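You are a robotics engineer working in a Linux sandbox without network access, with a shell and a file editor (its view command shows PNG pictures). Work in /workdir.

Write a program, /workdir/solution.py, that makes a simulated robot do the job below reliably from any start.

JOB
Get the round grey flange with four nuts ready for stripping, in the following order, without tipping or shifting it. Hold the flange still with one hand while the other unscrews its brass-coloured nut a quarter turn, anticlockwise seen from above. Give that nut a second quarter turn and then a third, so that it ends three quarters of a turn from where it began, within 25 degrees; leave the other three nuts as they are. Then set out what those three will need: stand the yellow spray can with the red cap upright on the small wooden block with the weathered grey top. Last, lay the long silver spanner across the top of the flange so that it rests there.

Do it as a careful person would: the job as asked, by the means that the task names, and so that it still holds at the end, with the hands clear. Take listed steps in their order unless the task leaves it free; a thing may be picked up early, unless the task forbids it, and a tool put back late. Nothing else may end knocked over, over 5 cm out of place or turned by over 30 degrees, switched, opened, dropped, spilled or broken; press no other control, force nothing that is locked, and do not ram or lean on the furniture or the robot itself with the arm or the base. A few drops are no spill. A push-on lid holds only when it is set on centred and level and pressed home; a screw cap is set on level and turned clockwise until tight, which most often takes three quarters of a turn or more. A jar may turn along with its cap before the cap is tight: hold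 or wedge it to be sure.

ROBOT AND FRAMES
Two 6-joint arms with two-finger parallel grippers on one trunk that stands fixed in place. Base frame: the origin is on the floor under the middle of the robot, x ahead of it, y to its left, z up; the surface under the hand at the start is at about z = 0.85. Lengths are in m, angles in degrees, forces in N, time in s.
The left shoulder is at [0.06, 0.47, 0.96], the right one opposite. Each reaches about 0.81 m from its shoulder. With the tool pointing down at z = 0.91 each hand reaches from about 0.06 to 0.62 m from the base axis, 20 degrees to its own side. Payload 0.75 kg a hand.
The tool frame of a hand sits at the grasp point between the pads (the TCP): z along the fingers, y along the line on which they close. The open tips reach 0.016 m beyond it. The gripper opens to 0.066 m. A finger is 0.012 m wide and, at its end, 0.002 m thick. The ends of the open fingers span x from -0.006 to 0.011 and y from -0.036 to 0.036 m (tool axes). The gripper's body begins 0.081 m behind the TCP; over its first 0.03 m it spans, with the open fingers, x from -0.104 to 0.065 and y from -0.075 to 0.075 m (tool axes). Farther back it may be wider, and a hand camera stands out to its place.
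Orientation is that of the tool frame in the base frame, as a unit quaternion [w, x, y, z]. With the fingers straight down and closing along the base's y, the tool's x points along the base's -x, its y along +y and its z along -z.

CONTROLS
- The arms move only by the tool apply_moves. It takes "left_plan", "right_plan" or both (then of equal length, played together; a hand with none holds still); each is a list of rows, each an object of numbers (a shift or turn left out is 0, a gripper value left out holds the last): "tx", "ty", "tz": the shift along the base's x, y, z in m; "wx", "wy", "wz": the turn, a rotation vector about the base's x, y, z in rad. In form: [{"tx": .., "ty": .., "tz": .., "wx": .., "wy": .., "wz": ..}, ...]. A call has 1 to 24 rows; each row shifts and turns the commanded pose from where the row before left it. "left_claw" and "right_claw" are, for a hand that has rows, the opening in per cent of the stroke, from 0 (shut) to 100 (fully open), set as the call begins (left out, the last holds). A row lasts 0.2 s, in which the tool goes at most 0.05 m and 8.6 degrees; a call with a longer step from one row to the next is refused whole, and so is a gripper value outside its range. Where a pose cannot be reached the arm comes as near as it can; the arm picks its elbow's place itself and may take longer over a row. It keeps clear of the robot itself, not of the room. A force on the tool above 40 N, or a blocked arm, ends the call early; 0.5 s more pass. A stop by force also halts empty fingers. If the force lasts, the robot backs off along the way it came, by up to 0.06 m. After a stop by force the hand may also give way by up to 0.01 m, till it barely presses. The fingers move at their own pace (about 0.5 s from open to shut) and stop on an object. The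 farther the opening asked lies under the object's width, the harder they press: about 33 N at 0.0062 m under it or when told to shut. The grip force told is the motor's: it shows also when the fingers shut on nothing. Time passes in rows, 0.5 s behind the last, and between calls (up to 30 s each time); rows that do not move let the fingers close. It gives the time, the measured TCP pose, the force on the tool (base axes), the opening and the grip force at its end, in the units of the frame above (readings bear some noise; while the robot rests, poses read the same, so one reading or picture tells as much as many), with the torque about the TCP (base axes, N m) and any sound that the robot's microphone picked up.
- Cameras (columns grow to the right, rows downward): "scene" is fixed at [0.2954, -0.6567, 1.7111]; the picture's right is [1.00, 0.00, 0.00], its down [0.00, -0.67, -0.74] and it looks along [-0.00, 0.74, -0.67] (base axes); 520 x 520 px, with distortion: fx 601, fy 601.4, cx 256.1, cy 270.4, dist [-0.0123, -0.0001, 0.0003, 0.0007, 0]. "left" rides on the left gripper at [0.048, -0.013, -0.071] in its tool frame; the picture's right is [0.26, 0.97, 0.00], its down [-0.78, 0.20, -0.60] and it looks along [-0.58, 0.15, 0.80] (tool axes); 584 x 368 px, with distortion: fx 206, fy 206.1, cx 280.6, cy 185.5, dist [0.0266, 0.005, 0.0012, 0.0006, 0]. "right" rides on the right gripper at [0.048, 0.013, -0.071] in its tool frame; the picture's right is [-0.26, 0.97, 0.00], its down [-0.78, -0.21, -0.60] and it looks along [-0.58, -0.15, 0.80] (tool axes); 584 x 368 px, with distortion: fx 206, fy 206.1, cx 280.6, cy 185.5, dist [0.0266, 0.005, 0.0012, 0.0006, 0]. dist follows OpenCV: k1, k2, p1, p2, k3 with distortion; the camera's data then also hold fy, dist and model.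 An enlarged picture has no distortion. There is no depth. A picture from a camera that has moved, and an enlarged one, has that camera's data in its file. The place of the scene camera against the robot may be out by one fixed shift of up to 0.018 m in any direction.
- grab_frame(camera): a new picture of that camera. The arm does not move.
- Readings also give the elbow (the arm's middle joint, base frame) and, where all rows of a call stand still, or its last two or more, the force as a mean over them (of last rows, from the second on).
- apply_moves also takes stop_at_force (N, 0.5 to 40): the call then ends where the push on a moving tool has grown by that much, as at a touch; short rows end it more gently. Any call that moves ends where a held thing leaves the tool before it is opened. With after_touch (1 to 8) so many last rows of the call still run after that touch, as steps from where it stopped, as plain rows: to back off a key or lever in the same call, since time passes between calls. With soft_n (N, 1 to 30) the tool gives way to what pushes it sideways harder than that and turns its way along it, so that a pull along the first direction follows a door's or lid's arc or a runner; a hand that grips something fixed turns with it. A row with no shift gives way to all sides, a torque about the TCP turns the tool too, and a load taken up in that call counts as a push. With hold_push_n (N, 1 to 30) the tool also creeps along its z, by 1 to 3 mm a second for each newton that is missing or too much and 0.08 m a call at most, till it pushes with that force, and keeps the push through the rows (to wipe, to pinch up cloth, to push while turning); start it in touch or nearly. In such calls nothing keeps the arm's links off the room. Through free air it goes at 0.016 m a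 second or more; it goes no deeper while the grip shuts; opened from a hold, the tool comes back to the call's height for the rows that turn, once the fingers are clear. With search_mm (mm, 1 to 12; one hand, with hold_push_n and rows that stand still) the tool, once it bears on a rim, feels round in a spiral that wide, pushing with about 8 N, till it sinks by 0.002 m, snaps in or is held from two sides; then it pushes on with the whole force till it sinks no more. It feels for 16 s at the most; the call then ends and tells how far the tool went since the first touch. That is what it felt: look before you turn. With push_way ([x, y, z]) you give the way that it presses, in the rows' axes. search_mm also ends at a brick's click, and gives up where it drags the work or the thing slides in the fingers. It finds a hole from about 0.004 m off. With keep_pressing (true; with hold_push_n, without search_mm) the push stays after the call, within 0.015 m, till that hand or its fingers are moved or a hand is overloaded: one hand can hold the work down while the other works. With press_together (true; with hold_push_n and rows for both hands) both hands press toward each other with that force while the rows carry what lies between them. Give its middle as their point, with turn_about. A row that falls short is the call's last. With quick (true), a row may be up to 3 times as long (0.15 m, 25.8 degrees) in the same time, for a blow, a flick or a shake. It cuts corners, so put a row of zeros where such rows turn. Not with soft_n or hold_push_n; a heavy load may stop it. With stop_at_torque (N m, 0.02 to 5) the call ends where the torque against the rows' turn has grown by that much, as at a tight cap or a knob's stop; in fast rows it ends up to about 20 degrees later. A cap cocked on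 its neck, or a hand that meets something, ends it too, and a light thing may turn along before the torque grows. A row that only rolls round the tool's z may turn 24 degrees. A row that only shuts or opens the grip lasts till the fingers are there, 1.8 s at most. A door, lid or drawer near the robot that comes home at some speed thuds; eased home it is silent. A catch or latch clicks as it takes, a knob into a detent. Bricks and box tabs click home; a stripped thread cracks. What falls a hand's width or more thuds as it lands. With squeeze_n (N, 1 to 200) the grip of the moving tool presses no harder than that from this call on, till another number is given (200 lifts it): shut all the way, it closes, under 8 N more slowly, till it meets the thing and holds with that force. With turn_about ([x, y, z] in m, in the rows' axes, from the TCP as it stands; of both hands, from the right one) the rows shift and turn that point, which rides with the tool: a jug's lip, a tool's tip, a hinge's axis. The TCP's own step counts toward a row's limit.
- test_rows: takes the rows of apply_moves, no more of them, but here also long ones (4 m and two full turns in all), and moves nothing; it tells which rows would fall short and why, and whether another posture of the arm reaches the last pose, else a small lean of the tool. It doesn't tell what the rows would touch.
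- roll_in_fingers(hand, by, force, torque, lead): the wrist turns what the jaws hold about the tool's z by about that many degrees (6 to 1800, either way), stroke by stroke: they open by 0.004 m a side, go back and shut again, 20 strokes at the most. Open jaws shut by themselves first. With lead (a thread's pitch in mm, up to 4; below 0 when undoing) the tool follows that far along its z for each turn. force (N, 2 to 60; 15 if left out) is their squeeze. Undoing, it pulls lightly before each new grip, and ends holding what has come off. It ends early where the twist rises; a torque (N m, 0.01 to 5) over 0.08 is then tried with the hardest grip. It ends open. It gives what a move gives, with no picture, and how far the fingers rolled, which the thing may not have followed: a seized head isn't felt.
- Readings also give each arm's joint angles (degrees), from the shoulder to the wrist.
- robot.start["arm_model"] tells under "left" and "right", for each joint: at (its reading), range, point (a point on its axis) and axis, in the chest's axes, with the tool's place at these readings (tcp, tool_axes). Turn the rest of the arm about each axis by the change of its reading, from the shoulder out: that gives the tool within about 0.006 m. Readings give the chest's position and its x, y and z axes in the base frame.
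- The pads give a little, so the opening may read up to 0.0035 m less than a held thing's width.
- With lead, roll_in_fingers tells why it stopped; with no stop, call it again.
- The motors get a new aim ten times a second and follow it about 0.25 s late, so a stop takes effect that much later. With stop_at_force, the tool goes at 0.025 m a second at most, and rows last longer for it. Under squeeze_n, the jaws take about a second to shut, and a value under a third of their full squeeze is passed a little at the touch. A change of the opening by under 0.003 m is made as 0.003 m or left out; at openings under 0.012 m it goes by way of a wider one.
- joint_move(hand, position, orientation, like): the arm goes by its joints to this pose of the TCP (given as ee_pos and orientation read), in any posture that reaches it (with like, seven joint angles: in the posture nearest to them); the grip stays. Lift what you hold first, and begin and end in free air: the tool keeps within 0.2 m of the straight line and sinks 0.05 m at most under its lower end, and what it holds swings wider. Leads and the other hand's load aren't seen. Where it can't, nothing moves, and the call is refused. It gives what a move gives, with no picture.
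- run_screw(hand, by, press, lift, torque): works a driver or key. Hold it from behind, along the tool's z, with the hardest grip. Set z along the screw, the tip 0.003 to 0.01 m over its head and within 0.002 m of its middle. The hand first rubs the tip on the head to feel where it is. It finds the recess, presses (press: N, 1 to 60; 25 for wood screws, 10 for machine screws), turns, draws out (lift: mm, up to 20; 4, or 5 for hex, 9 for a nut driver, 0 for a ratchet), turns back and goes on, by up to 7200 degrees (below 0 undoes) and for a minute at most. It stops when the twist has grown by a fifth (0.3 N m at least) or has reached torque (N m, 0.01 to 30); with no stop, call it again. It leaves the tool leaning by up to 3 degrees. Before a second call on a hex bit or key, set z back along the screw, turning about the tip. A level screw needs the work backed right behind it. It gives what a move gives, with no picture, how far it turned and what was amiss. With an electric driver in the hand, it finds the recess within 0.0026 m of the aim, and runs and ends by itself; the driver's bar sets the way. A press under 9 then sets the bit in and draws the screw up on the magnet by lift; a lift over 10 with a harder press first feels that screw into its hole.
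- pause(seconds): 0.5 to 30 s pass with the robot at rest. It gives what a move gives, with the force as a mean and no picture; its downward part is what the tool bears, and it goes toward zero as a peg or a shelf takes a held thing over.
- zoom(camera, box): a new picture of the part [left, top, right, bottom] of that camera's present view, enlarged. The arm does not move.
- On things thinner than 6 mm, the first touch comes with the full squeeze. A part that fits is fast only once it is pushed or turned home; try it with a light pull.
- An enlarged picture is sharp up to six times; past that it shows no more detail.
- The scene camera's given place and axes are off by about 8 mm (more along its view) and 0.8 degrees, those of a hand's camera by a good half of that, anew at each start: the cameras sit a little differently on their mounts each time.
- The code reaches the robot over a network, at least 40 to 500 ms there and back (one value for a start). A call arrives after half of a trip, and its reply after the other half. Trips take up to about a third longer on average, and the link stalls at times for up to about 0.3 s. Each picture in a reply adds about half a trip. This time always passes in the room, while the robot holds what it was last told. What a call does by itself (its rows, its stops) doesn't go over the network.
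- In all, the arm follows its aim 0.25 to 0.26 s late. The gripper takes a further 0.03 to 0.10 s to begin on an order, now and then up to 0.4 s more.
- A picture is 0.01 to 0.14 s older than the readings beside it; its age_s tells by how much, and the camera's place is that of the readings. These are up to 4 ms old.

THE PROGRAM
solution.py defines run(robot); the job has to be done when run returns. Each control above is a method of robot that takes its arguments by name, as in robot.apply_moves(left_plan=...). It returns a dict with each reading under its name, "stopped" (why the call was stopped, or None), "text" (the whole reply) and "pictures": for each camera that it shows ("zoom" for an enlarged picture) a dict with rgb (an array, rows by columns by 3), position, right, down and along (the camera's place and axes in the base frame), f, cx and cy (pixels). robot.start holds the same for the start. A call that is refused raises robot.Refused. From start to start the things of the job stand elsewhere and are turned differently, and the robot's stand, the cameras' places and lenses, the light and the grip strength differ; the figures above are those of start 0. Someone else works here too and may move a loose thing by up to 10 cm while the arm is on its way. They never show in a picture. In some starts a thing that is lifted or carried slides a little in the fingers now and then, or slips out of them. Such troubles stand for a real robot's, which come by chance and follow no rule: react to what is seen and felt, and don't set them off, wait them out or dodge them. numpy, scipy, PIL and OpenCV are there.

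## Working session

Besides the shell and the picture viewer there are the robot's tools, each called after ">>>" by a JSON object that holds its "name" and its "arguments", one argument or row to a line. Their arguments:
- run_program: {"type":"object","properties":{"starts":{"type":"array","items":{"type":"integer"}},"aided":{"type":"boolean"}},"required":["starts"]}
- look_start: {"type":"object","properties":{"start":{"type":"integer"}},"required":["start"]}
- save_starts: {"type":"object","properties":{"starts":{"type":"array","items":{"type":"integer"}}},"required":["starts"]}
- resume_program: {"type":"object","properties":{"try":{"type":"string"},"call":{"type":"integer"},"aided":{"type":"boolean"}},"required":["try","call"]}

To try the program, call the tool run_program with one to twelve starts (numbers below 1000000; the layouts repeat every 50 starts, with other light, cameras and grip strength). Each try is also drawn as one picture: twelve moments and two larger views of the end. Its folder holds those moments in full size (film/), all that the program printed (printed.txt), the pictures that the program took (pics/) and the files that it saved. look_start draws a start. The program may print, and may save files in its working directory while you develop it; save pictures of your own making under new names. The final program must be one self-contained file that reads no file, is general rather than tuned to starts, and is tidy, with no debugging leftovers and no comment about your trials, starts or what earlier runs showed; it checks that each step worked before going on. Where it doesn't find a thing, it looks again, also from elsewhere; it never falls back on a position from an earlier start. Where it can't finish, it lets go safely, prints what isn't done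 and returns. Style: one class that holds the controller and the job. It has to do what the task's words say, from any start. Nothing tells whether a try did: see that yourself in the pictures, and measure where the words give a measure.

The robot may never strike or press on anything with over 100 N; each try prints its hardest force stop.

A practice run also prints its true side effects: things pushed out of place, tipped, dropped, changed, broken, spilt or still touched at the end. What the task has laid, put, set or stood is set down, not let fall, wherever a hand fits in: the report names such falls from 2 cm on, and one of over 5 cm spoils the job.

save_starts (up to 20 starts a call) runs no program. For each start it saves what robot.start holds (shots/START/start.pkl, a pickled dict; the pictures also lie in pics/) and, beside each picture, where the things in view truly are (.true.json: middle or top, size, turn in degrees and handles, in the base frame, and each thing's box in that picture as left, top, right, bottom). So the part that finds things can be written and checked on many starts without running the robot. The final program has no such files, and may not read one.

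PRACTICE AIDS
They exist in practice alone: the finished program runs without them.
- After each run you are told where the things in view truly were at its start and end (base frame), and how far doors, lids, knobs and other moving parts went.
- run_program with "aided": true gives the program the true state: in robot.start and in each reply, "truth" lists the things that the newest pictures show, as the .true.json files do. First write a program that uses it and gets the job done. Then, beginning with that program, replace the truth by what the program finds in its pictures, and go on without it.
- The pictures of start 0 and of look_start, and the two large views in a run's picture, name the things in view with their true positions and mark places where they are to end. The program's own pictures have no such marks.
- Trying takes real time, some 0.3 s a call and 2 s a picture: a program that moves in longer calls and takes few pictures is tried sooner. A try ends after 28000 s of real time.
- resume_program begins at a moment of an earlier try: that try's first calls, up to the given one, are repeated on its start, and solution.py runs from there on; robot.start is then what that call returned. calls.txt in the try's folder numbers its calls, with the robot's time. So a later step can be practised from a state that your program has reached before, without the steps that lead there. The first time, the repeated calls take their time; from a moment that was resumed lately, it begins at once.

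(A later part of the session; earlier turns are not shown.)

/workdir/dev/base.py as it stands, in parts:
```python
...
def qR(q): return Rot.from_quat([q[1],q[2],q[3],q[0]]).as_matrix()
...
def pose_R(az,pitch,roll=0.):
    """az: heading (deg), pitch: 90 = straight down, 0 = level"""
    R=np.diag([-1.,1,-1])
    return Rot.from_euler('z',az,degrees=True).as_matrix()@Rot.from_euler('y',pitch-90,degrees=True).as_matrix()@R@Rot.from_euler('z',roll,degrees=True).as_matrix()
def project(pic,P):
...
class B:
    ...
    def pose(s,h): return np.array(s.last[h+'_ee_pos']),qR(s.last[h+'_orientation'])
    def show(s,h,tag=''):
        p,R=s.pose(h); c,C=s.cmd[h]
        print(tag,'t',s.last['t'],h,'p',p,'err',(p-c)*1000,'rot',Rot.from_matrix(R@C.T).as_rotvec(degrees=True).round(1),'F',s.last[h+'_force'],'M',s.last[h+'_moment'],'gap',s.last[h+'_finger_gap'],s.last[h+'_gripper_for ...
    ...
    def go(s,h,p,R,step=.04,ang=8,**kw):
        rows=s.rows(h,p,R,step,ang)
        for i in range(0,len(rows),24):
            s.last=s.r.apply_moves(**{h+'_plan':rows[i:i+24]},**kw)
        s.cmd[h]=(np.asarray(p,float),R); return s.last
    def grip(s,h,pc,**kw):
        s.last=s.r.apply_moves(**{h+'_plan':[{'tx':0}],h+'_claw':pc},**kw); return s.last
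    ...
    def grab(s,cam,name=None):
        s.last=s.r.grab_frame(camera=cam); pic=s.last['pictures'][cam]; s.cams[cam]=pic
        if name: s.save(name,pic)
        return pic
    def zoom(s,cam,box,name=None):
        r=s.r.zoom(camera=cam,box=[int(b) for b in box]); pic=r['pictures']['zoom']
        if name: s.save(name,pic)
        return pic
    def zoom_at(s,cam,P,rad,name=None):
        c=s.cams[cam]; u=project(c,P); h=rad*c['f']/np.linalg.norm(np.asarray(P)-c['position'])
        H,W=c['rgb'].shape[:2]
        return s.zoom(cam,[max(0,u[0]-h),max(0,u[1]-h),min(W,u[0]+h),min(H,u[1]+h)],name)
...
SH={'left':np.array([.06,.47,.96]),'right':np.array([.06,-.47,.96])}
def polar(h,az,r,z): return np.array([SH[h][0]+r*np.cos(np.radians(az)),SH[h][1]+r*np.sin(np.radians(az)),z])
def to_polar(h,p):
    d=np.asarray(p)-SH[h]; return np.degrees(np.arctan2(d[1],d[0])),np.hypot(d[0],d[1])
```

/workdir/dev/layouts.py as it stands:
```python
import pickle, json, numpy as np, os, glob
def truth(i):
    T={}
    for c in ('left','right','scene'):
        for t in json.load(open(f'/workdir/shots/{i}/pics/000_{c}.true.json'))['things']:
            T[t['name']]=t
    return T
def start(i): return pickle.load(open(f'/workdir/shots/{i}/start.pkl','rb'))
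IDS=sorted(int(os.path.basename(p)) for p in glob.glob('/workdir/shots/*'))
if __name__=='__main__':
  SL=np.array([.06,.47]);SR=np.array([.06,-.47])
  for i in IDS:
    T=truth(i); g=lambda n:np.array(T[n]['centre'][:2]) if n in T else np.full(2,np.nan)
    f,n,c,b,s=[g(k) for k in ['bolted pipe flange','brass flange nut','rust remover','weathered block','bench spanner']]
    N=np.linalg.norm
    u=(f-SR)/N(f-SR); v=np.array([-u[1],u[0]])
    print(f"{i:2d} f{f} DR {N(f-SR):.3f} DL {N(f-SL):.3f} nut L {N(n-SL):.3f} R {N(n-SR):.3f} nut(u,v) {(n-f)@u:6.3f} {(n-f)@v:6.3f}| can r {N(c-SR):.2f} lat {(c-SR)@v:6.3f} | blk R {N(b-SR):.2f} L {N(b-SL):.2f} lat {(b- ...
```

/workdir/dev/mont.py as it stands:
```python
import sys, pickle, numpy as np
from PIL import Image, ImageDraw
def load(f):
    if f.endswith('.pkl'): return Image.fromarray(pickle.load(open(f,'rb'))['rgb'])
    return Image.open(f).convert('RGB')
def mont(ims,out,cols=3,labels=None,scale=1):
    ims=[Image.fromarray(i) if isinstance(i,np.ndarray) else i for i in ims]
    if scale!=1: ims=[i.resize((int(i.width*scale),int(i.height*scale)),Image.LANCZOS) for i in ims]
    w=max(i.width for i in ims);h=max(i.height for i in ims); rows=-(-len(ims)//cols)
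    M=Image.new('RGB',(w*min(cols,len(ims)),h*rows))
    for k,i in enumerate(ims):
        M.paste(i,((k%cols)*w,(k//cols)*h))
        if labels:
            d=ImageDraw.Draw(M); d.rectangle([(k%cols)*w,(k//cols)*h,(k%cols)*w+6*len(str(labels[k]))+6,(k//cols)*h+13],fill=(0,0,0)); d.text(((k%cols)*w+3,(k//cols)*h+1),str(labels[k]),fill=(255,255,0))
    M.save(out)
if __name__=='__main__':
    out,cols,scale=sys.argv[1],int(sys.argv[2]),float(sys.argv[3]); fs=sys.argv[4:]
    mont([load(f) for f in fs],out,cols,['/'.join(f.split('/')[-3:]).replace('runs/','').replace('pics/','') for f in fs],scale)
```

>>> {"name": "run_program", "arguments": {
  "starts": [11],
  "aided": true
}}

```text
start 11: the program ran to its end; ended at 42 s after 44 calls; force stops 0; side effects: none; picture: runs/004_start11/film.png
truly, at the start (base frame, m): bolted pipe flange middle [0.54, 0.247, 0.867], turned -75.0 degrees; brass flange nut middle [0.567, 0.294, 0.896], turned to 1080.0 degrees (shut 0.0, open 1440.0); rust remover middle [0.388, -0.214, 0.967], turned -104.0 degrees; weathered block middle [0.333, 0.026, 0.87], turned -6.0 degrees; bench spanner middle [0.363, 0.356, 0.853], turned 100.0 degrees; impact wrench socket middle [0.568, -0.572, 1.087], turned to 0.0 degrees (shut 0.0, open 360.0); zinc flange nut middle [0.493, 0.274, 0.891], turned to -0.0 degrees (shut 0.0, open 1440.0); nut collar middle [0.493, 0.274, 0.885], slid to -0.0 (shut -0.001, open 0.009); black flange nut middle [0.513, 0.2, 0.891], turned to -0.0 degrees (shut 0.0, open 1440.0); trigger middle [0.641, -0.466, 1.029], slid to -0.0 (shut 0.0, open 0.008); first brass screw middle [0.54, -0.3, 0.931], slid to 0.0 (shut 0.0, open 0.029); impact driver chuck middle [0.606, -0.682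, 1.087], turned to 0.0 degrees (shut 0.0, open 360.0); trigger middle [0.641, -0.574, 1.029], slid to -0.0 (shut 0.0, open 0.008); rusty flange nut middle [0.587, 0.22, 0.891], turned to -0.0 degrees (shut 0.0, open 1440.0); bracket with rivet middle [0.53, 0.44, 0.885], turned 90.0 degrees; cordless riveter middle [0.65, -0.465, 1.012], turned -179.0 degrees
truly, at the end (base frame, m): bolted pipe flange middle [0.54, 0.247, 0.867], turned -75.0 degrees; brass flange nut middle [0.567, 0.294, 0.896], turned to 1080.0 degrees (shut 0.0, open 1440.0); rust remover middle [0.388, -0.214, 0.967], turned -104.0 degrees; weathered block middle [0.333, 0.026, 0.87], turned -6.0 degrees; bench spanner middle [0.363, 0.356, 0.853], turned 100.0 degrees; black flange nut middle [0.513, 0.2, 0.891], turned to -0.0 degrees (shut 0.0, open 1440.0); nut collar middle [0.513, 0.2, 0.885], slid to -0.0 (shut -0.001, open 0.009); rusty flange nut middle [0.587, 0.22, 0.891], turned to -0.0 degrees (shut 0.0, open 1440.0); zinc flange nut middle [0.493, 0.274, 0.891], turned to -0.0 degrees (shut 0.0, open 1440.0); nut collar middle [0.587, 0.22, 0.885], slid to -0.0 (shut -0.001, open 0.009); nut collar middle [0.493, 0.274, 0.885], slid to -0.0 (shut -0.001, open 0.009); outer nail middle [0.538, 0.017, 0.93], slid to 0.0 (shut 0.0, open 0.03); inner nail middle [0.539, -0.053, 0.93], slid to 0.0 (shut 0.0, open 0.03); charge check button middle [0.731, 0.117, 0.87], slid to -0.0 (shut 0.0, open 0.003); spare purple battery pack middle [0.74, 0.18, 0.882], turned 100.0 degrees; bracket with rivet middle [0.53, 0.44, 0.885], turned 90.0 degrees
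truly, parts that move: brass flange nut turns from 0 (shut) to 1440 (open) degrees: 1080 at the start, 1080 to 1080 on the way, 1080 at the end; impact wrench socket turns from 0 (shut) to 360 (open) degrees: 0 at the start, 0 to 0 on the way, 0 at the end; zinc flange nut turns from 0 (shut) to 1440 (open) degrees: -0 at the start, -0 to -0 on the way, -0 at the end; nut collar slides from -1 (shut) to 9 (open) mm: -0 at the start, -0 to 5.3 on the way, -0 at the end; black flange nut turns from 0 (shut) to 1440 (open) degrees: -0 at the start, -0 to -0 on the way, -0 at the end; trigger slides from 0 (shut) to 8 (open) mm: -0 at the start, -0 to -0 on the way, -0 at the end; first brass screw slides from 0 (shut) to 29 (open) mm: 0 at the start, 0 to 0 on the way, 0 at the end; impact driver chuck turns from 0 (shut) to 360 (open) degrees: 0 at the start, 0 to 0 on the way, 0 at the end
.08, -0.22] gap 0.0 25.5 q [56.4, 65.2, 0.0, 34.1, -0.9, 11.2, -1.4] stop None
z0.895 t 18.7 right p [0.4922 0.1804 0.913 ] err [-1.9049  1.9558 18.    ] rot [ 0.2 -3.1  1.2] F [-5.3, -3.4, 15.5] M [-1.72, 0.06, -0.36] gap 0.0 26.6 q [56.4, 65.3, 0.0, 34.1, -0.1, 10.7, -2.6] stop None
z0.890 t 19.7 right p [0.4921 0.181  0.9129] err [-2.0049  2.5558 22.9   ] rot [ 0.4 -3.5  1.3] F [-10.8, -13.4, 15.8] M [-1.74, 0.16, -0.48] gap 0.0 26.2 q [56.4, 65.5, 0.0, 34.1, -0.2, 10.3, -2.8] stop None
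z0.885 t 20.7 right p [0.492  0.1827 0.9131] err [-2.1049  4.2558 28.1   ] rot [ 0.7 -4.   1.4] F [1.1, 3.2, 16.4] M [-1.82, 0.15, -0.45] gap 0.0 26.7 q [56.5, 65.8, 0.0, 33.7, -0.2, 9.6, -3.0] stop None
z0.880 t 22.0 right p [0.4916 0.1842 0.9129] err [-2.5049  5.7558 32.9   ] rot [ 1.1 -4.4  1.5] F [3.4, 11.4, 18.8] M [-2.27, 0.22, -0.58] gap 0.0 25.5 q [56.6, 66.2, 0.0, 33.3, -0.1, 9.2, -3.2] stop None
z0.875 t 23.0 right p [0.4917 0.1844 0.9132] err [-2.4049  5.9558 38.2   ] rot [ 1.3 -4.6  1.4] F [-14.1, -14.2, 22.1] M [-2.4, 0.21, -0.63] gap 0.0 25.4 q [56.6, 66.2, 0.0, 33.3, -0.1, 9.0, -3.2] stop None
z0.870 t 24.1 right p [0.492  0.1848 0.9141] err [-2.1049  6.3558 44.1   ] rot [ 1.7 -4.8  1.5] F [-10.0, -9.5, 23.3] M [-2.44, 0.32, -0.74] gap 0.0 25.2 q [56.6, 66.3, 0.0, 33.4, -0.2, 8.3, -3.1] stop None
z0.865 t 25.1 right p [0.4918 0.1855 0.9143] err [-2.3049  7.0558 49.3   ] rot [ 1.8 -5.1  1.6] F [-16.9, -22.3, 25.7] M [-2.59, 0.39, -0.84] gap 0.0 26.1 q [56.6, 66.5, 0.0, 33.2, -0.2, 7.9, -3.3] stop None
pause t 30.5 right p [0.4919 0.1858 0.9144] err [-2.2049  7.3558 49.4   ] rot [ 2.  -5.2  1.6] F [-13.5, -16.1, 25.3] M [-2.49, 0.32, -0.8] gap 0.0 25.7 q [56.6, 66.6, 0.0, 33.1, -0.2, 7.9, -3.3] stop None
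pause t 35.1 right p [0.4919 0.1859 0.9144] err [-2.2049  7.4558 49.4   ] rot [ 2.  -5.4  1.6] F [-11.1, -13.4, 24.7] M [-2.56, 0.34, -0.84] gap 0.0 26.1 q [56.6, 66.6, 0.0, 33.0, -0.2, 7.8, -3.4] stop None
pause t 39.7 right p [0.492  0.186  0.9144] err [-2.1049  7.5558 49.4   ] rot [ 1.9 -5.5  1.5] F [-9.4, -11.0, 24.5] M [-2.53, 0.35, -0.86] gap 0.0 26.3 q [56.6, 66.7, 0.0, 32.9, -0.3, 7.8, -3.5] stop None
[{'name': 'bolted pipe flange', 'centre': [0.54, 0.247, 0.867], 'size': [0.15, 0.15, 0.034], 'yaw': -75.0, 'tilt': 0, 'foot_top_z': [0.85, 0.884]}]
hover t 42.1 right p [0.4901 0.1774 0.9118] err [ -4.0049  -1.0442 -38.2   ] rot [-2.2  1.2  0.3] F [-6.0, -8.3, -5.8] M [0.35, -0.32, 0.04] gap 0.0 25.7 q [56.4, 65.6, 0.0, 31.2, 0.2, 17.8, -0.5] stop None
```

```bash
cd /workdir; R=runs/004_start11; head -32 $R/printed.txt | cut -c1-260;  python3 dev/mont.py dev/m.png 3 0.9 $R/{r0,r1,r2,s2,s3,s4}.pkl
```

```text
56.19942966115021 0.862837759952588
up t 1.8 right p [ 0.4559 -0.4719  1.2462] err [-4.0991 -1.0694 -3.8   ] rot [-0.1  0.8  0.1] F [-11.0, 1.0, -11.0] M [-0.02, 0.43, -0.02] gap 0.0661 0.1 q [-0.3, -10.8, 0.0, 74.0, 0.1, 77.7, -0.3] stop None
swing t 4.6 right p [ 0.3102 -0.0986  1.2449] err [-0.1367 -2.5405 -5.1   ] rot [-0.5  0.4 -0.6] F [-6.1, -9.5, -9.6] M [-0.43, 0.24, -0.03] gap 0.0661 0.1 q [56.2, -8.0, 0.0, 76.6, -0.4, 62.1, 0.6] stop None
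out t 6.9 right p [0.4367 0.0909 1.0399] err [ -1.5866  -4.1657 -10.1   ] rot [-0.7  0.6 -0.1] F [-10.7, -15.7, -1.9] M [-0.39, 0.28, 0.02] gap 0.0661 0.1 q [56.1, 31.5, 0.0, 66.6, 0.4, 22.9, -0.4] stop None
15 0.770337759952588 every row is in reach
15 0.780337759952588 every row is in reach
15 0.790337759952588 every row is in reach
20 0.770337759952588 every row is in reach
20 0.780337759952588 every row is in reach
20 0.790337759952588 right hand would fall short: row 1 (row 1: joint 2 at its end (1 is at the shoulder); short by 0.004 m and 0.0 degrees; no clear posture reaches the last pose from here)
25 0.770337759952588 every row is in reach
25 0.780337759952588 every row is in reach
25 0.790337759952588 right hand would fall short: row 1 (row 1: joint 2 at its end (1 is at the shoulder); short by 0.011 m and 0.0 degrees; no clear posture reaches the last pose from here)
30 0.770337759952588 every row is in reach
30 0.780337759952588 right hand would fall short: row 1 (row 1: joint 2 at its end (1 is at the shoulder); short by 0.005 m and 0.0 degrees; no clear posture reaches the last pose from here)
30 0.790337759952588 right hand would fall short: row 1 (row 1: joint 2 at its end (1 is at the shoulder); short by 0.023 m and 0.0 degrees; no clear posture reaches the last pose from here)
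35 0.770337759952588 every row is in reach
35 0.780337759952588 right hand would fall short: row 1 (row 1: joint 2 at its end (1 is at the shoulder); short by 0.021 m and 1.0 degrees; no clear posture reaches the last pose from here)
35 0.790337759952588 right hand would fall short: row 1 (row 1: joint 2 at its end (1 is at the shoulder); short by 0.037 m and 1.0 degrees; no clear posture reaches the last pose from here)
hover t 12.4 right p [0.493  0.1757 0.9388] err [ -1.1049  -2.7442 -11.2   ] rot [-0.6  0.3 -0.1] F [-17.8, -27.7, -0.1] M [0.4, -0.16, 0.0] gap 0.0 25.9 q [56.2, 63.1, 0.0, 32.0, -0.5, 17.6, 0.4] stop None
low t 13.8 right p [0.4934 0.1766 0.9145] err [-0.7049 -1.8442 -5.5   ] rot [-0.4 -0.  -0.2] F [-2.3, -1.5, 5.4] M [-0.5, 0.19, -0.01] gap 0.0 25.5 q [56.2, 64.8, 0.0, 33.5, -1.0, 14.1, 0.9] stop None
z0.910 t 15.6 right p [0.4937 0.1778 0.9146] err [-0.4049 -0.6442  4.6   ] rot [-0.1 -1.6  0.4] F [6.2, 8.7, 9.3] M [-1.1, 0.21, -0.36] gap 0.0 25.7 q [56.3, 65.0, 0.0, 33.8, -1.1, 12.4, -0.5] stop None
z0.905 t 16.6 right p [0.4938 0.1782 0.9148] err [-0.3049 -0.2442  9.8   ] rot [ 0.  -1.8  0.4] F [-2.6, -3.5, 11.0] M [-1.02, 0.24, -0.19] gap 0.0 25.9 q [56.3, 65.1, 0.0, 33.8, -1.2, 12.1, -0.4] stop None
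z0.900 t 17.6 right p [0.4931 0.1794 0.9138] err [-1.0049  0.9558 13.8   ] rot [ 0.2 -2.7  0.8] F [-2.4, 1.9, 12.8] M [-1.43, -0.08, -0.22] gap 0.0 25.5 q [56.4, 65.2, 0.0, 34.1, -0.9, 11.2, -1.4] stop None
z0.895 t 18.7 right p [0.4922 0.1804 0.913 ] err [-1.9049  1.9558 18.    ] rot [ 0.2 -3.1  1.2] F [-5.3, -3.4, 15.5] M [-1.72, 0.06, -0.36] gap 0.0 26.6 q [56.4, 65.3, 0.0, 34.1, -0.1, 10.7, -2.6] stop None
z0.890 t 19.7 right p [0.4921 0.181  0.9129] err [-2.0049  2.5558 22.9   ] rot [ 0.4 -3.5  1.3] F [-10.8, -13.4, 15.8] M [-1.74, 0.16, -0.48] gap 0.0 26.2 q [56.4, 65.5, 0.0, 34.1, -0.2, 10.3, -2.8] stop None
z0.885 t 20.7 right p [0.492  0.1827 0.9131] err [-2.1049  4.2558 28.1   ] rot [ 0.7 -4.   1.4] F [1.1, 3.2, 16.4] M [-1.82, 0.15, -0.45] gap 0.0 26.7 q [56.5, 65.8, 0.0, 33.7, -0.2, 9.6, -3.0] stop None
z0.880 t 22.0 right p [0.4916 0.1842 0.9129] err [-2.5049  5.7558 32.9   ] rot [ 1.1 -4.4  1.5] F [3.4, 11.4, 18.8] M [-2.27, 0.22, -0.58] gap 0.0 25.5 q [56.6, 66.2, 0.0, 33.3, -0.1, 9.2, -3.2] stop None
z0.875 t 23.0 right p [0.4917 0.1844 0.9132] err [-2.4049  5.9558 38.2   ] rot [ 1.3 -4.6  1.4] F [-14.1, -14.2, 22.1] M [-2.4, 0.21, -0.63] gap 0.0 25.4 q [56.6, 66.2, 0.0, 33.3, -0.1, 9.0, -3.2] stop None
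z0.870 t 24.1 right p [0.492  0.1848 0.9141] err [-2.1049  6.3558 44.1   ] rot [ 1.7 -4.8  1.5] F [-10.0, -9.5, 23.3] M [-2.44, 0.32, -0.74] gap 0.0 25.2 q [56.6, 66.3, 0.0, 33.4, -0.2, 8.3, -3.1] stop None
z0.865 t 25.1 right p [0.4918 0.1855 0.9143] err [-2.3049  7.0558 49.3   ] rot [ 1.8 -5.1  1.6] F [-16.9, -22.3, 25.7] M [-2.59, 0.39, -0.84] gap 0.0 26.1 q [56.6, 66.5, 0.0, 33.2, -0.2, 7.9, -3.3] stop None
pause t 30.5 right p [0.4919 0.1858 0.9144] err [-2.2049  7.3558 49.4   ] rot [ 2.  -5.2  1.6] F [-13.5, -16.1, 25.3] M [-2.49, 0.32, -0.8] gap 0.0 25.7 q [56.6, 66.6, 0.0, 33.1, -0.2, 7.9, -3.3] stop None
```

View /workdir/dev/m.png

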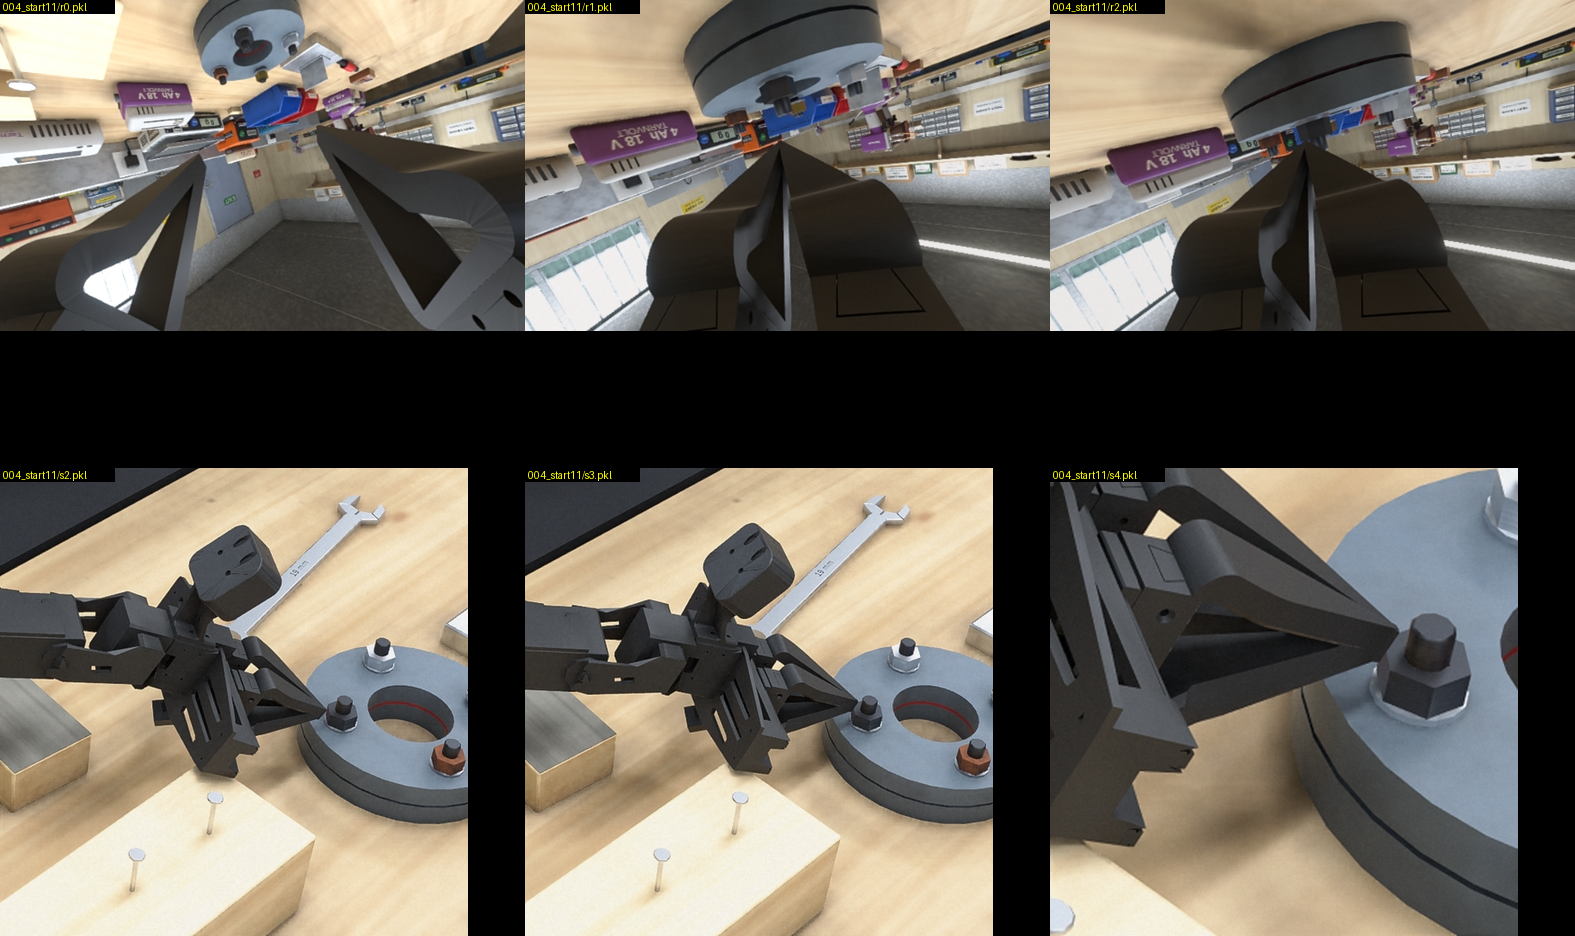

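```bash
cd /workdir; cat >> dev/base.py <<'E'
import builtins
_LOG=open('log.txt','w') if __name__!='base' else None
def print(*a):
    builtins.print(*a,file=_LOG,flush=True)
E
cat > dev/e3.py <<'E'
def run(robot):
    s=B(robot); h='left'
    cam=s.cams['scene']['position']
    s.go('right',polar('right',0,.3,1.25),pose_R(0,80))
    P=polar(h,-70,.62,1.12)
    s.go(h,polar(h,-70,.45,1.2),pose_R(-70,50))
    v=P+[0,.06,0]-cam; v/=np.linalg.norm(v)
    z=np.array([np.cos(np.radians(-70)),np.sin(np.radians(-70)),-.3]); z-=v*(z@v); z/=np.linalg.norm(z)
    for k,(ax,sg) in enumerate((('x',1),('y',1),('y',-1))):
        if ax=='x': x=v*sg; y=np.cross(z,x)
        else: y=v*sg; x=np.cross(y,z)
        R=np.c_[x,y,z]
        if k==2: s.go(h,P,R0); s.grip(h,0)
        if k==0: R0=R
        s.go(h,P,R); s.go(h,P,R); s.show(h,str(k))
        s.grab('scene',f'w{k}'); s.zoom_at('scene',P-.05*z,.12,f'g{k}'); s.zoom_at('scene',P-.25*z,.2,f'a{k}')
    s.go(h,P,R0); s.grab('scene'); s.zoom_at('scene',P-.05*z,.12,f'g3')
    s.go(h,polar(h,-70,.76,1.0),pose_R(-70,20)); s.grab('scene','w4');s.zoom_at('scene',polar(h,-70,.4,1.0),.35,f'a4')
    s.go(h,polar(h,-70,.45,1.2),pose_R(-70,50))
E
cat dev/base.py dev/e3.py > solution.py
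```

```text
(no output)
```

>>> {"name": "run_program", "arguments": {
  "starts": [16],
  "aided": true
}}

```text
start 16: the program ran to its end; ended at 28 s after 26 calls; force stops 0; side effects: none; picture: runs/005_start16/film.png
truly, at the start (base frame, m): bolted pipe flange middle [0.562, 0.113, 0.867], turned -12.0 degrees; brass flange nut middle [0.533, 0.158, 0.896], turned to 1080.0 degrees (shut 0.0, open 1440.0); rust remover middle [0.463, -0.224, 0.967], turned 116.0 degrees; weathered block middle [0.332, -0.227, 0.87], turned -111.0 degrees; bench spanner middle [0.315, 0.237, 0.853], turned -98.0 degrees; zinc flange nut middle [0.517, 0.084, 0.891], turned to -0.0 degrees (shut 0.0, open 1440.0); nut collar middle [0.533, 0.158, 0.89], slid to 0.0053 (shut -0.001, open 0.009); nut collar middle [0.517, 0.084, 0.885], slid to -0.0 (shut -0.001, open 0.009); outer nail middle [0.59, -0.08, 0.93], slid to 0.0 (shut 0.0, open 0.03); black flange nut middle [0.591, 0.068, 0.891], turned to -0.0 degrees (shut 0.0, open 1440.0); rusty flange nut middle [0.607, 0.142, 0.891], turned to -0.0 degrees (shut 0.0, open 1440.0); nut collar middle [0.591, 0.068, 0.885], slid to -0.0 (shut -0.001, open 0.009); nut collar middle [0.607, 0.142, 0.885], slid to -0.0 (shut -0.001, open 0.009); inner nail middle [0.59, -0.15, 0.93], slid to 0.0 (shut 0.0, open 0.03); bracket with rivet middle [0.58, 0.34, 0.885], turned 90.0 degrees; black screw middle [0.59, -0.24, 0.902], slid to 0.029 (shut 0.0, open 0.029)
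truly, at the end (base frame, m): bolted pipe flange middle [0.562, 0.113, 0.867], turned -12.0 degrees; brass flange nut middle [0.533, 0.158, 0.896], turned to 1080.0 degrees (shut 0.0, open 1440.0); rust remover middle [0.463, -0.224, 0.967], turned 116.0 degrees; weathered block middle [0.332, -0.227, 0.87], turned -111.0 degrees; bench spanner middle [0.315, 0.237, 0.853], turned -98.0 degrees; impact wrench socket middle [0.618, -0.672, 1.087], turned to 0.0 degrees (shut 0.0, open 360.0); first brass screw middle [0.59, -0.4, 0.931], slid to 0.0 (shut 0.0, open 0.029); trigger middle [0.691, -0.566, 1.029], slid to -0.0 (shut 0.0, open 0.008); second brass screw middle [0.59, -0.32, 0.931], slid to 0.0 (shut 0.0, open 0.029); zinc flange nut middle [0.517, 0.084, 0.891], turned to -0.0 degrees (shut 0.0, open 1440.0); nut collar middle [0.517, 0.084, 0.885], slid to -0.0 (shut -0.001, open 0.009); cordless riveter middle [0.7, -0.565, 1.012], turned -179.0 degrees; trigger middle [0.691, -0.674, 1.029], slid to -0.0 (shut 0.0, open 0.008)
truly, parts that move: brass flange nut turns from 0 (shut) to 1440 (open) degrees: 1080 at the start, 1080 to 1080 on the way, 1080 at the end; zinc flange nut turns from 0 (shut) to 1440 (open) degrees: -0 at the start, -0 to -0 on the way, -0 at the end; nut collar slides from -1 (shut) to 9 (open) mm: 5.3 at the start, -0 to 5.3 on the way, -0 at the end; outer nail slides from 0 (shut) to 30 (open) mm: 0 at the start, 0 to 0 on the way, 0 at the end; black flange nut turns from 0 (shut) to 1440 (open) degrees: -0 at the start, -0 to -0 on the way, -0 at the end; rusty flange nut turns from 0 (shut) to 1440 (open) degrees: -0 at the start, -0 to -0 on the way, -0 at the end; inner nail slides from 0 (shut) to 30 (open) mm: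 0 at the start, 0 to 0 on the way, 0 at the end; black screw slides from 0 (shut) to 29 (open) mm: 29 at the start, 29 to 29 on the way, 29 at the end
```

```bash
cd /workdir; R=runs/005_start16; cat $R/log.txt | cut -c1-250; cat > dev/grid.py <<'E'
import sys; sys.path.insert(0,'dev')
from base import qR,project,np,pickle,cv2
from mont import mont
R_=sys.argv[1]; ims=[]
for n,ax in (('g0',1),('g1',0),('g2',0),('g3',1),('a0',1),('a1',0)):
    p=pickle.load(open(f'{R_}/{n}.pkl','rb')); st=p['state']; T=np.array(st['left_ee_pos']); R=qR(st['left_orientation'])
    im=cv2.convertScaleAbs(p['rgb'],alpha=1.8).copy()
    step=.02 if n[0]=='g' else .05; ext=.2 if n[0]=='g' else .45
    for a in np.arange(-.1,.1001,step):
        q=project(p,[T+R[:,ax]*a+R[:,2]*b for b in(-ext,.02)]).astype(int); cv2.line(im,tuple(map(int,q[0])),tuple(map(int,q[1])),(255,0,0) if abs(a)<1e-6 else (0,200,255),1)
        cv2.putText(im,'%d'%round(a*1000),tuple(map(int,q[1])),0,.35,(0,0,255),1)
    for b in np.arange(0,-ext-.001,-step):
        q=project(p,[T+R[:,ax]*a+R[:,2]*b for a in(-.1,.1)]).astype(int); cv2.line(im,tuple(map(int,q[0])),tuple(map(int,q[1])),(255,0,0) if abs(b)<1e-6 else (0,200,255),1)
    ims.append(im)
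mont(ims,'dev/m.png',3)
E
python3 dev/grid.py $R;  python3 dev/mont.py dev/m2.png 2 1 $R/{w4,a4}.pkl
```

```text
0 t 8.5 left p [ 0.2707 -0.105   1.1196] err [-1.3525  7.6094 -0.4   ] rot [ 1.7 -0.9 -0.7] F [-1.7, 13.9, -0.3] M [0.3, 0.16, 0.2] gap 0.066 0.2 q [70.6, 13.4, 0.0, 88.5, -25.9, 5.1, 74.4] stop None
1 t 12.4 left p [ 0.2708 -0.106   1.1209] err [-1.2525  6.6094  0.9   ] rot [ 1.4 -1.2 -0.3] F [-0.6, 6.9, -0.8] M [-0.24, -0.18, -0.19] gap 0.066 0.1 q [70.8, 13.5, 0.0, 88.4, -34.3, 4.9, 172.7] stop None
2 t 20.4 left p [ 0.2703 -0.1058  1.1178] err [-1.7525  6.8094 -2.2   ] rot [ 2.2 -0.4 -0.2] F [-0.7, 14.5, -1.8] M [-0.18, 0.1, 0.02] gap 0.0 16.7 q [70.8, 13.6, 0.0, 88.1, -27.5, 6.0, -13.5] stop NoneTraceback (most recent call last):
  File "/workdir/dev/grid.py", line 6, in <module>
    p=pickle.load(open(f'{R_}/{n}.pkl','rb')); st=p['state']; T=np.array(st['left_ee_pos']); R=qR(st['left_orientation'])
                                                                         ~~^^^^^^^^^^^^^^^
KeyError: 'left_ee_pos'
```

View /workdir/dev/m.png

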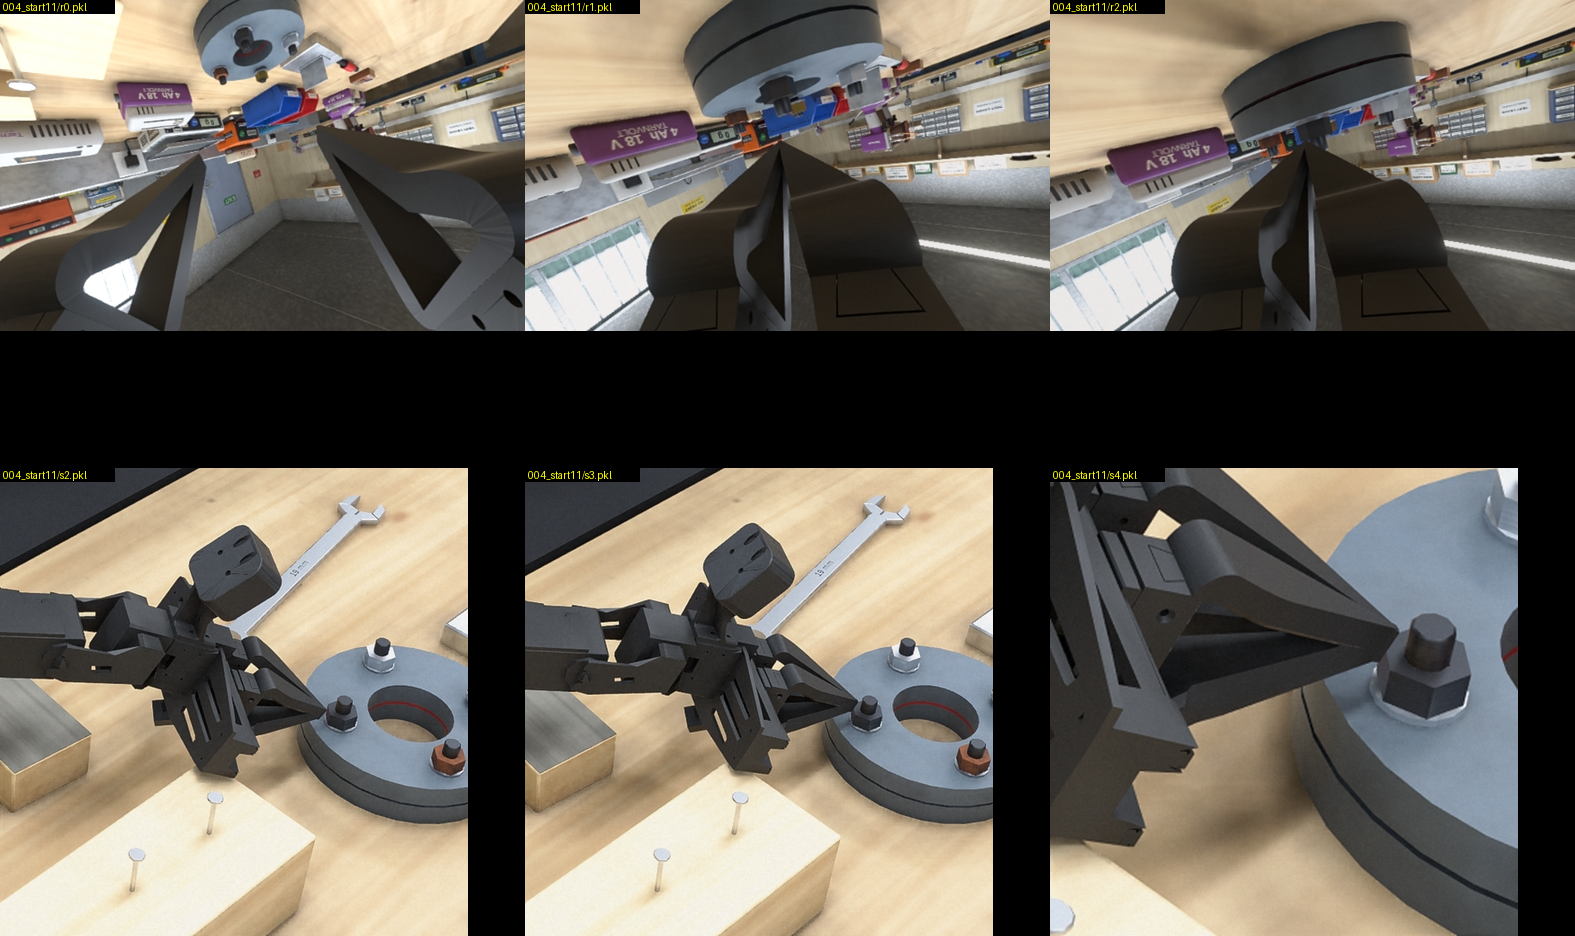

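View /workdir/dev/m2.png

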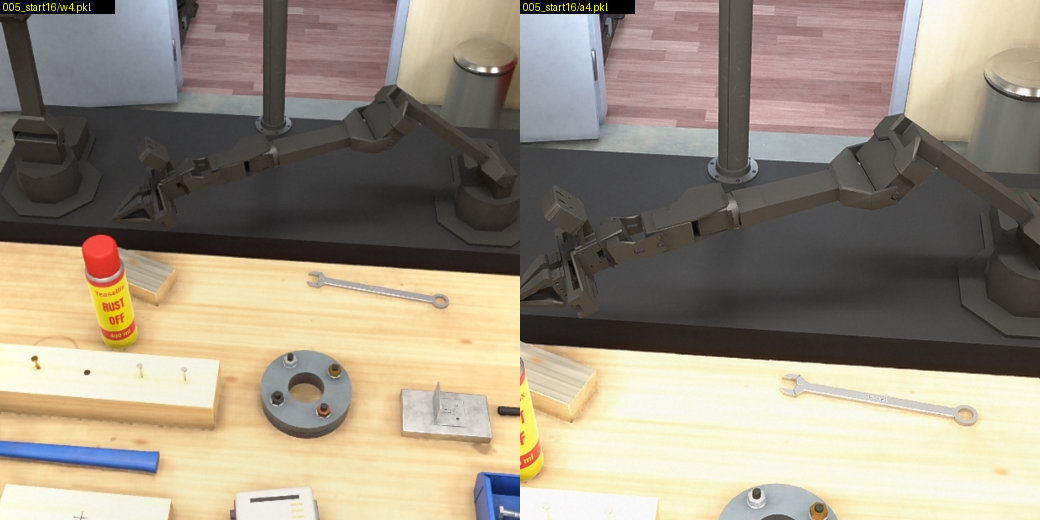

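```bash
cd /workdir; sed -i "s/s.last=s.r.grab_frame(camera=cam); pic=s.last\['pictures'\]\[cam\]/s.g=s.r.grab_frame(camera=cam); pic=s.g['pictures'][cam]/" dev/base.py; cat > dev/grid.py <<'E'
import sys; sys.path.insert(0,'dev')
from base import *
from mont import mont
R_=sys.argv[1]; ims=[]
def fk(q,side='left'):
    q=np.radians(q); az=-q[0] if side=='left' else q[0]
    Z=lambda a:Rot.from_euler('z',a).as_matrix();Y=lambda a:Rot.from_euler('y',a).as_matrix();X=lambda a:Rot.from_euler('x',a).as_matrix()
    R=Z(az)@Y(q[1]); p=SH[side]+R@[.06,0,.3]; R=R@Y(q[3]-np.pi/2); p=p+R@[.3,0,0]
    sg=-1 if side=='left' else 1
    R=R@X(sg*q[4])@Y(q[5])@X(sg*q[6]); p=p+R@[.1997,0,0]
    return p,R@np.array([[0,0,1],[0,1,0],[-1,0,0.]])
Q={'0':[70.6, 13.4, 0.0, 88.5, -25.9, 5.1, 74.4],'1':[70.8, 13.5, 0.0, 88.4, -34.3, 4.9, 172.7],'2':[70.8, 13.6, 0.0, 88.1, -27.5, 6.0, -13.5]}
Q['3']=Q['0']
for n,ax in (('g0',1),('g1',0),('g2',0),('g3',1),('a0',1),('a1',0)):
    p=pickle.load(open(f'{R_}/{n}.pkl','rb')); T,R=fk(Q[n[1]]); 
    im=(255*(p['rgb']/255)**.55).astype(np.uint8).copy()
    step=.02 if n[0]=='g' else .05; ext=.2 if n[0]=='g' else .45
    for a in np.arange(-.1,.1001,step):
        q=project(p,[T+R[:,ax]*a+R[:,2]*b for b in(-ext,.02)]).astype(int); cv2.line(im,tuple(map(int,q[0])),tuple(map(int,q[1])),(255,0,0) if abs(a)<1e-6 else (0,200,255),1)
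        cv2.putText(im,'%d'%round(a*1000),tuple(map(int,q[1])),0,.35,(0,0,255),1)
    for b in np.arange(0,-ext-.001,-step):
        q=project(p,[T+R[:,ax]*a+R[:,2]*b for a in(-.1,.1)]).astype(int); cv2.line(im,tuple(map(int,q[0])),tuple(map(int,q[1])),(255,0,0) if abs(b)<1e-6 else (0,200,255),1)
    ims.append(im); sys.stdout.write(f'{T} {p["f"]/np.linalg.norm(T-p["position"])/1000}\n')
mont(ims,'dev/m.png',3)
E
python3 dev/grid.py runs/005_start16
```

```text
[ 0.2709 -0.1054  1.1194] 2.1600848851454284
[ 0.2709 -0.1064  1.121 ] 2.1616228426033044
[ 0.2708 -0.1061  1.1182] 2.1585208359105947
[ 0.2709 -0.1054  1.1194] 2.1600848851454284
[ 0.2709 -0.1054  1.1194] 1.3081868852448768
[ 0.2709 -0.1064  1.121 ] 1.3091183003898523
```

View /workdir/dev/m.png

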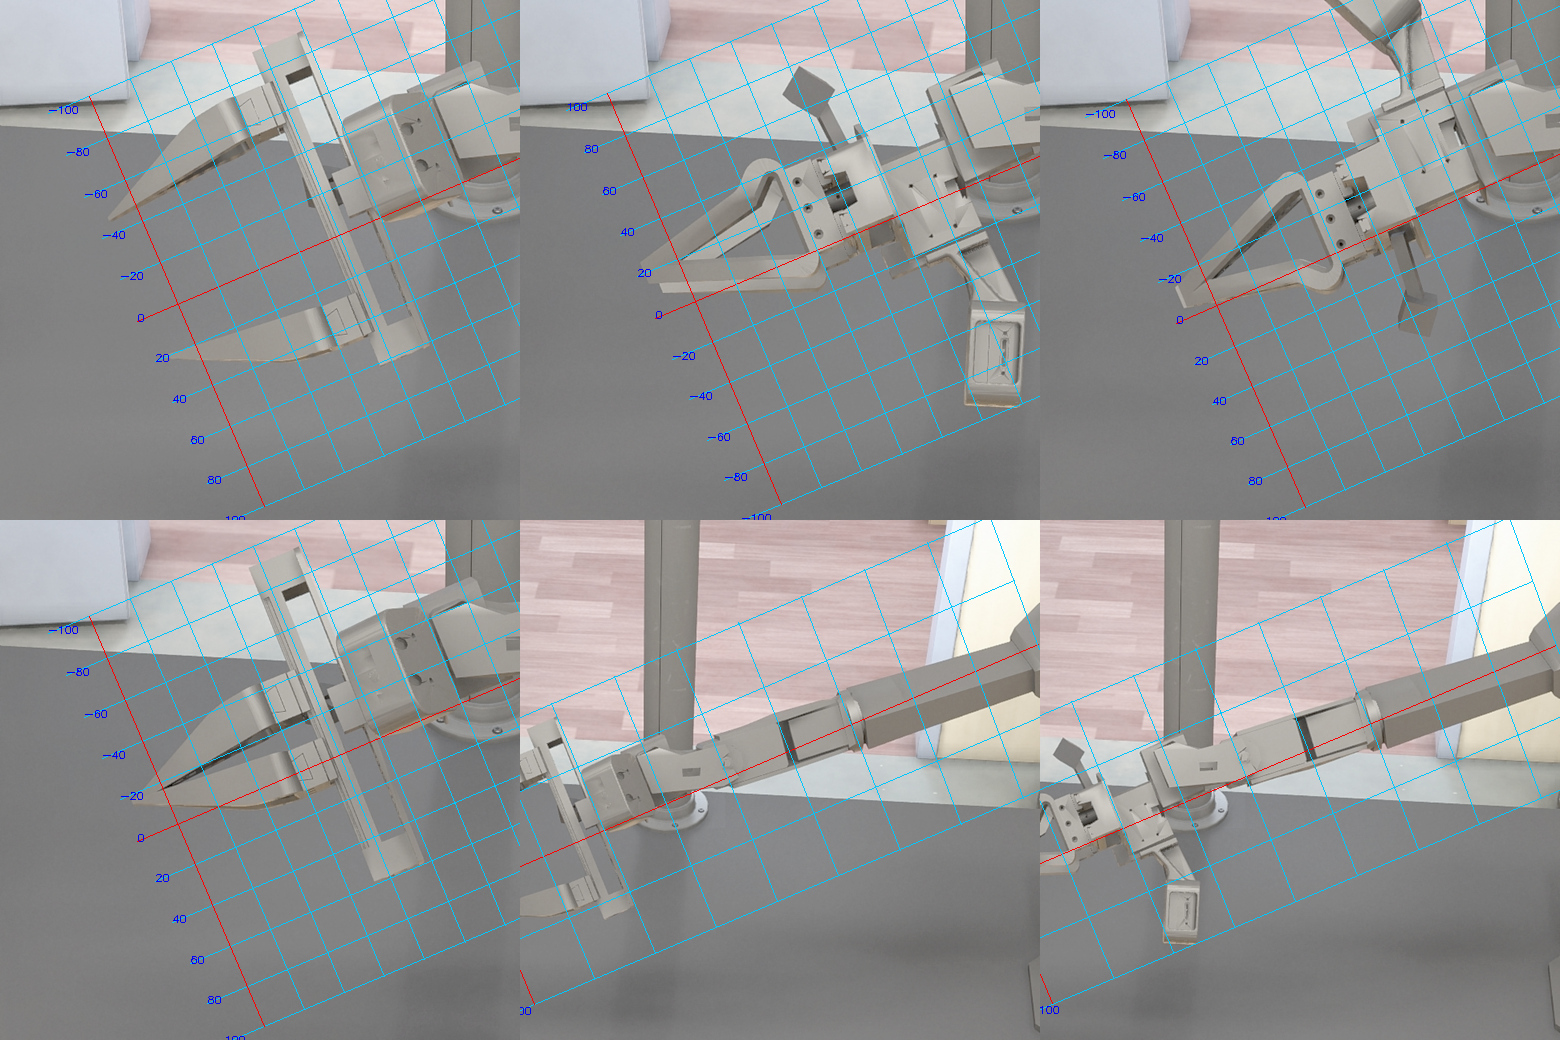

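```bash
cd /workdir; cat > dev/e4.py <<'E'
def run(robot):
    s=B(robot); rng=np.random.default_rng(int(abs(robot.start['left_ee_pos'][1])*1e4))
    TR={t['name']:t for t in robot.start['truth']}; pickle.dump(TR,open('truth.pkl','wb'))
    T=lambda n:np.array(TR[n]['centre'])
    f=T('bolted pipe flange'); nut=T('brass flange nut'); can=T('rust remover'); blk=T('weathered block'); sp=T('bench spanner')
    for n,P,r in (('flange',f+[0,0,.01],.11),('can',can,.16),('block',blk,.12),('spanner',sp,.17)):
        s.zoom_at('scene',P,r,'s_'+n)
    def view(h,name,P=None,rad=None):
        s.go(h,*s.cmd[h]); s.grab(h,name)
        if P is not None: s.zoom_at(h,P,rad,name+'_z')
    h='left'
    s.zoom(h,[160,60,420,220],'l_tips'); s.zoom('right',[140,60,400,220],'r_tips')
    az,D=to_polar(h,nut); lean=np.clip((D-.56)/.2*57+3,0,25)
    R=pose_R(az+rng.uniform(-30,30),90-lean)
    s.go(h,[f[0]-.06,f[1]+.04,1.06],pose_R(az,75)); view(h,'l_f0')
    R=pose_R(az+rng.uniform(-30,30),90-lean-5)
    s.go(h,nut+[0,0,.07]-.01*R[:,2],R); view(h,'l_f1',nut,.04)
    s.go(h,nut+[0,0,.045],R); view(h,'l_f2',nut,.04)
    s.go(h,[f[0]-.08,f[1]+.06,1.08],pose_R(az,75))
    yaw=(TR['bench spanner']['yaw']-to_polar(h,sp)[0]+90)%180-90+to_polar(h,sp)[0]
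    R=pose_R(yaw,80)
    s.go(h,sp+[0,0,.2]+.05*R[:,0],R); view(h,'l_s0')
    s.go(h,sp+[0,0,.06],R); view(h,'l_s1')
    s.go(h,sp+[0,0,.25],R)
    az,D=to_polar(h,blk)
    s.go(h,polar(h,az,D-.2,1.1),pose_R(az,65)); view(h,'l_b0',blk,.12)
    s.go(h,polar(h,-10,.3,1.15),pose_R(-10,80))
    h='right'
    a0,r0=to_polar(h,s.pose(h)[0]); az,D=to_polar(h,can)
    s.go(h,polar(h,a0,.33,1.25),pose_R(a0,60))
    s.go(h,polar(h,az,D-.06,1.2),pose_R(az,55)); view(h,'r_c0')
    s.go(h,polar(h,az,D-.065,1.125),pose_R(az,40)); view(h,'r_c1',can+[0,0,.08],.08)
    s.go(h,polar(h,az,D-.05,1.22),pose_R(az,50))
    az,D=to_polar(h,blk)
    s.go(h,polar(h,az,max(.35,D-.1),1.17),pose_R(az,65)); view(h,'r_b0')
    az,D=to_polar(h,f); u=(f-SH[h])[:2]/D; lat=np.cross(u,(can-SH[h])[:2])
    if abs(lat)>.115:
        s.go(h,polar(h,az,.45,1.22),pose_R(az,45))
        s.go(h,polar(h,az,min(.68,D-.14),1.04),pose_R(az,45)); view(h,'r_f0')
        s.grip(h,0); pitch=np.clip(22+(.86-D)*250,22,55)
        s.go(h,polar(h,az,D-.085,.97),pose_R(az,pitch,rng.uniform(-30,30))); view(h,'r_f1')
        s.grab('scene','s_end')
        s.go(h,polar(h,az,.45,1.22),pose_R(az,45))
E
cat dev/base.py dev/e4.py > solution.py; cat > dev/rect.py <<'E'
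import sys; sys.path.insert(0,'dev')
from base import project,np,cv2
from layouts import *
from mont import mont
ims=[];lab=[]
for i in IDS:
    p=start(i)['pictures']['scene']
    X,Y=np.meshgrid(np.arange(.15,.72,.003),np.arange(-.5,.66,.003))
    uv=project(p,np.dstack([X,Y,np.full_like(X,.88)])).astype(np.float32)
    ims.append(cv2.remap(p['rgb'],uv[...,0],uv[...,1],cv2.INTER_LINEAR)); lab.append(i)
mont(ims,'dev/m.png',9,lab,.9)
E
python3 dev/rect.py
```

```text
(no output)
```

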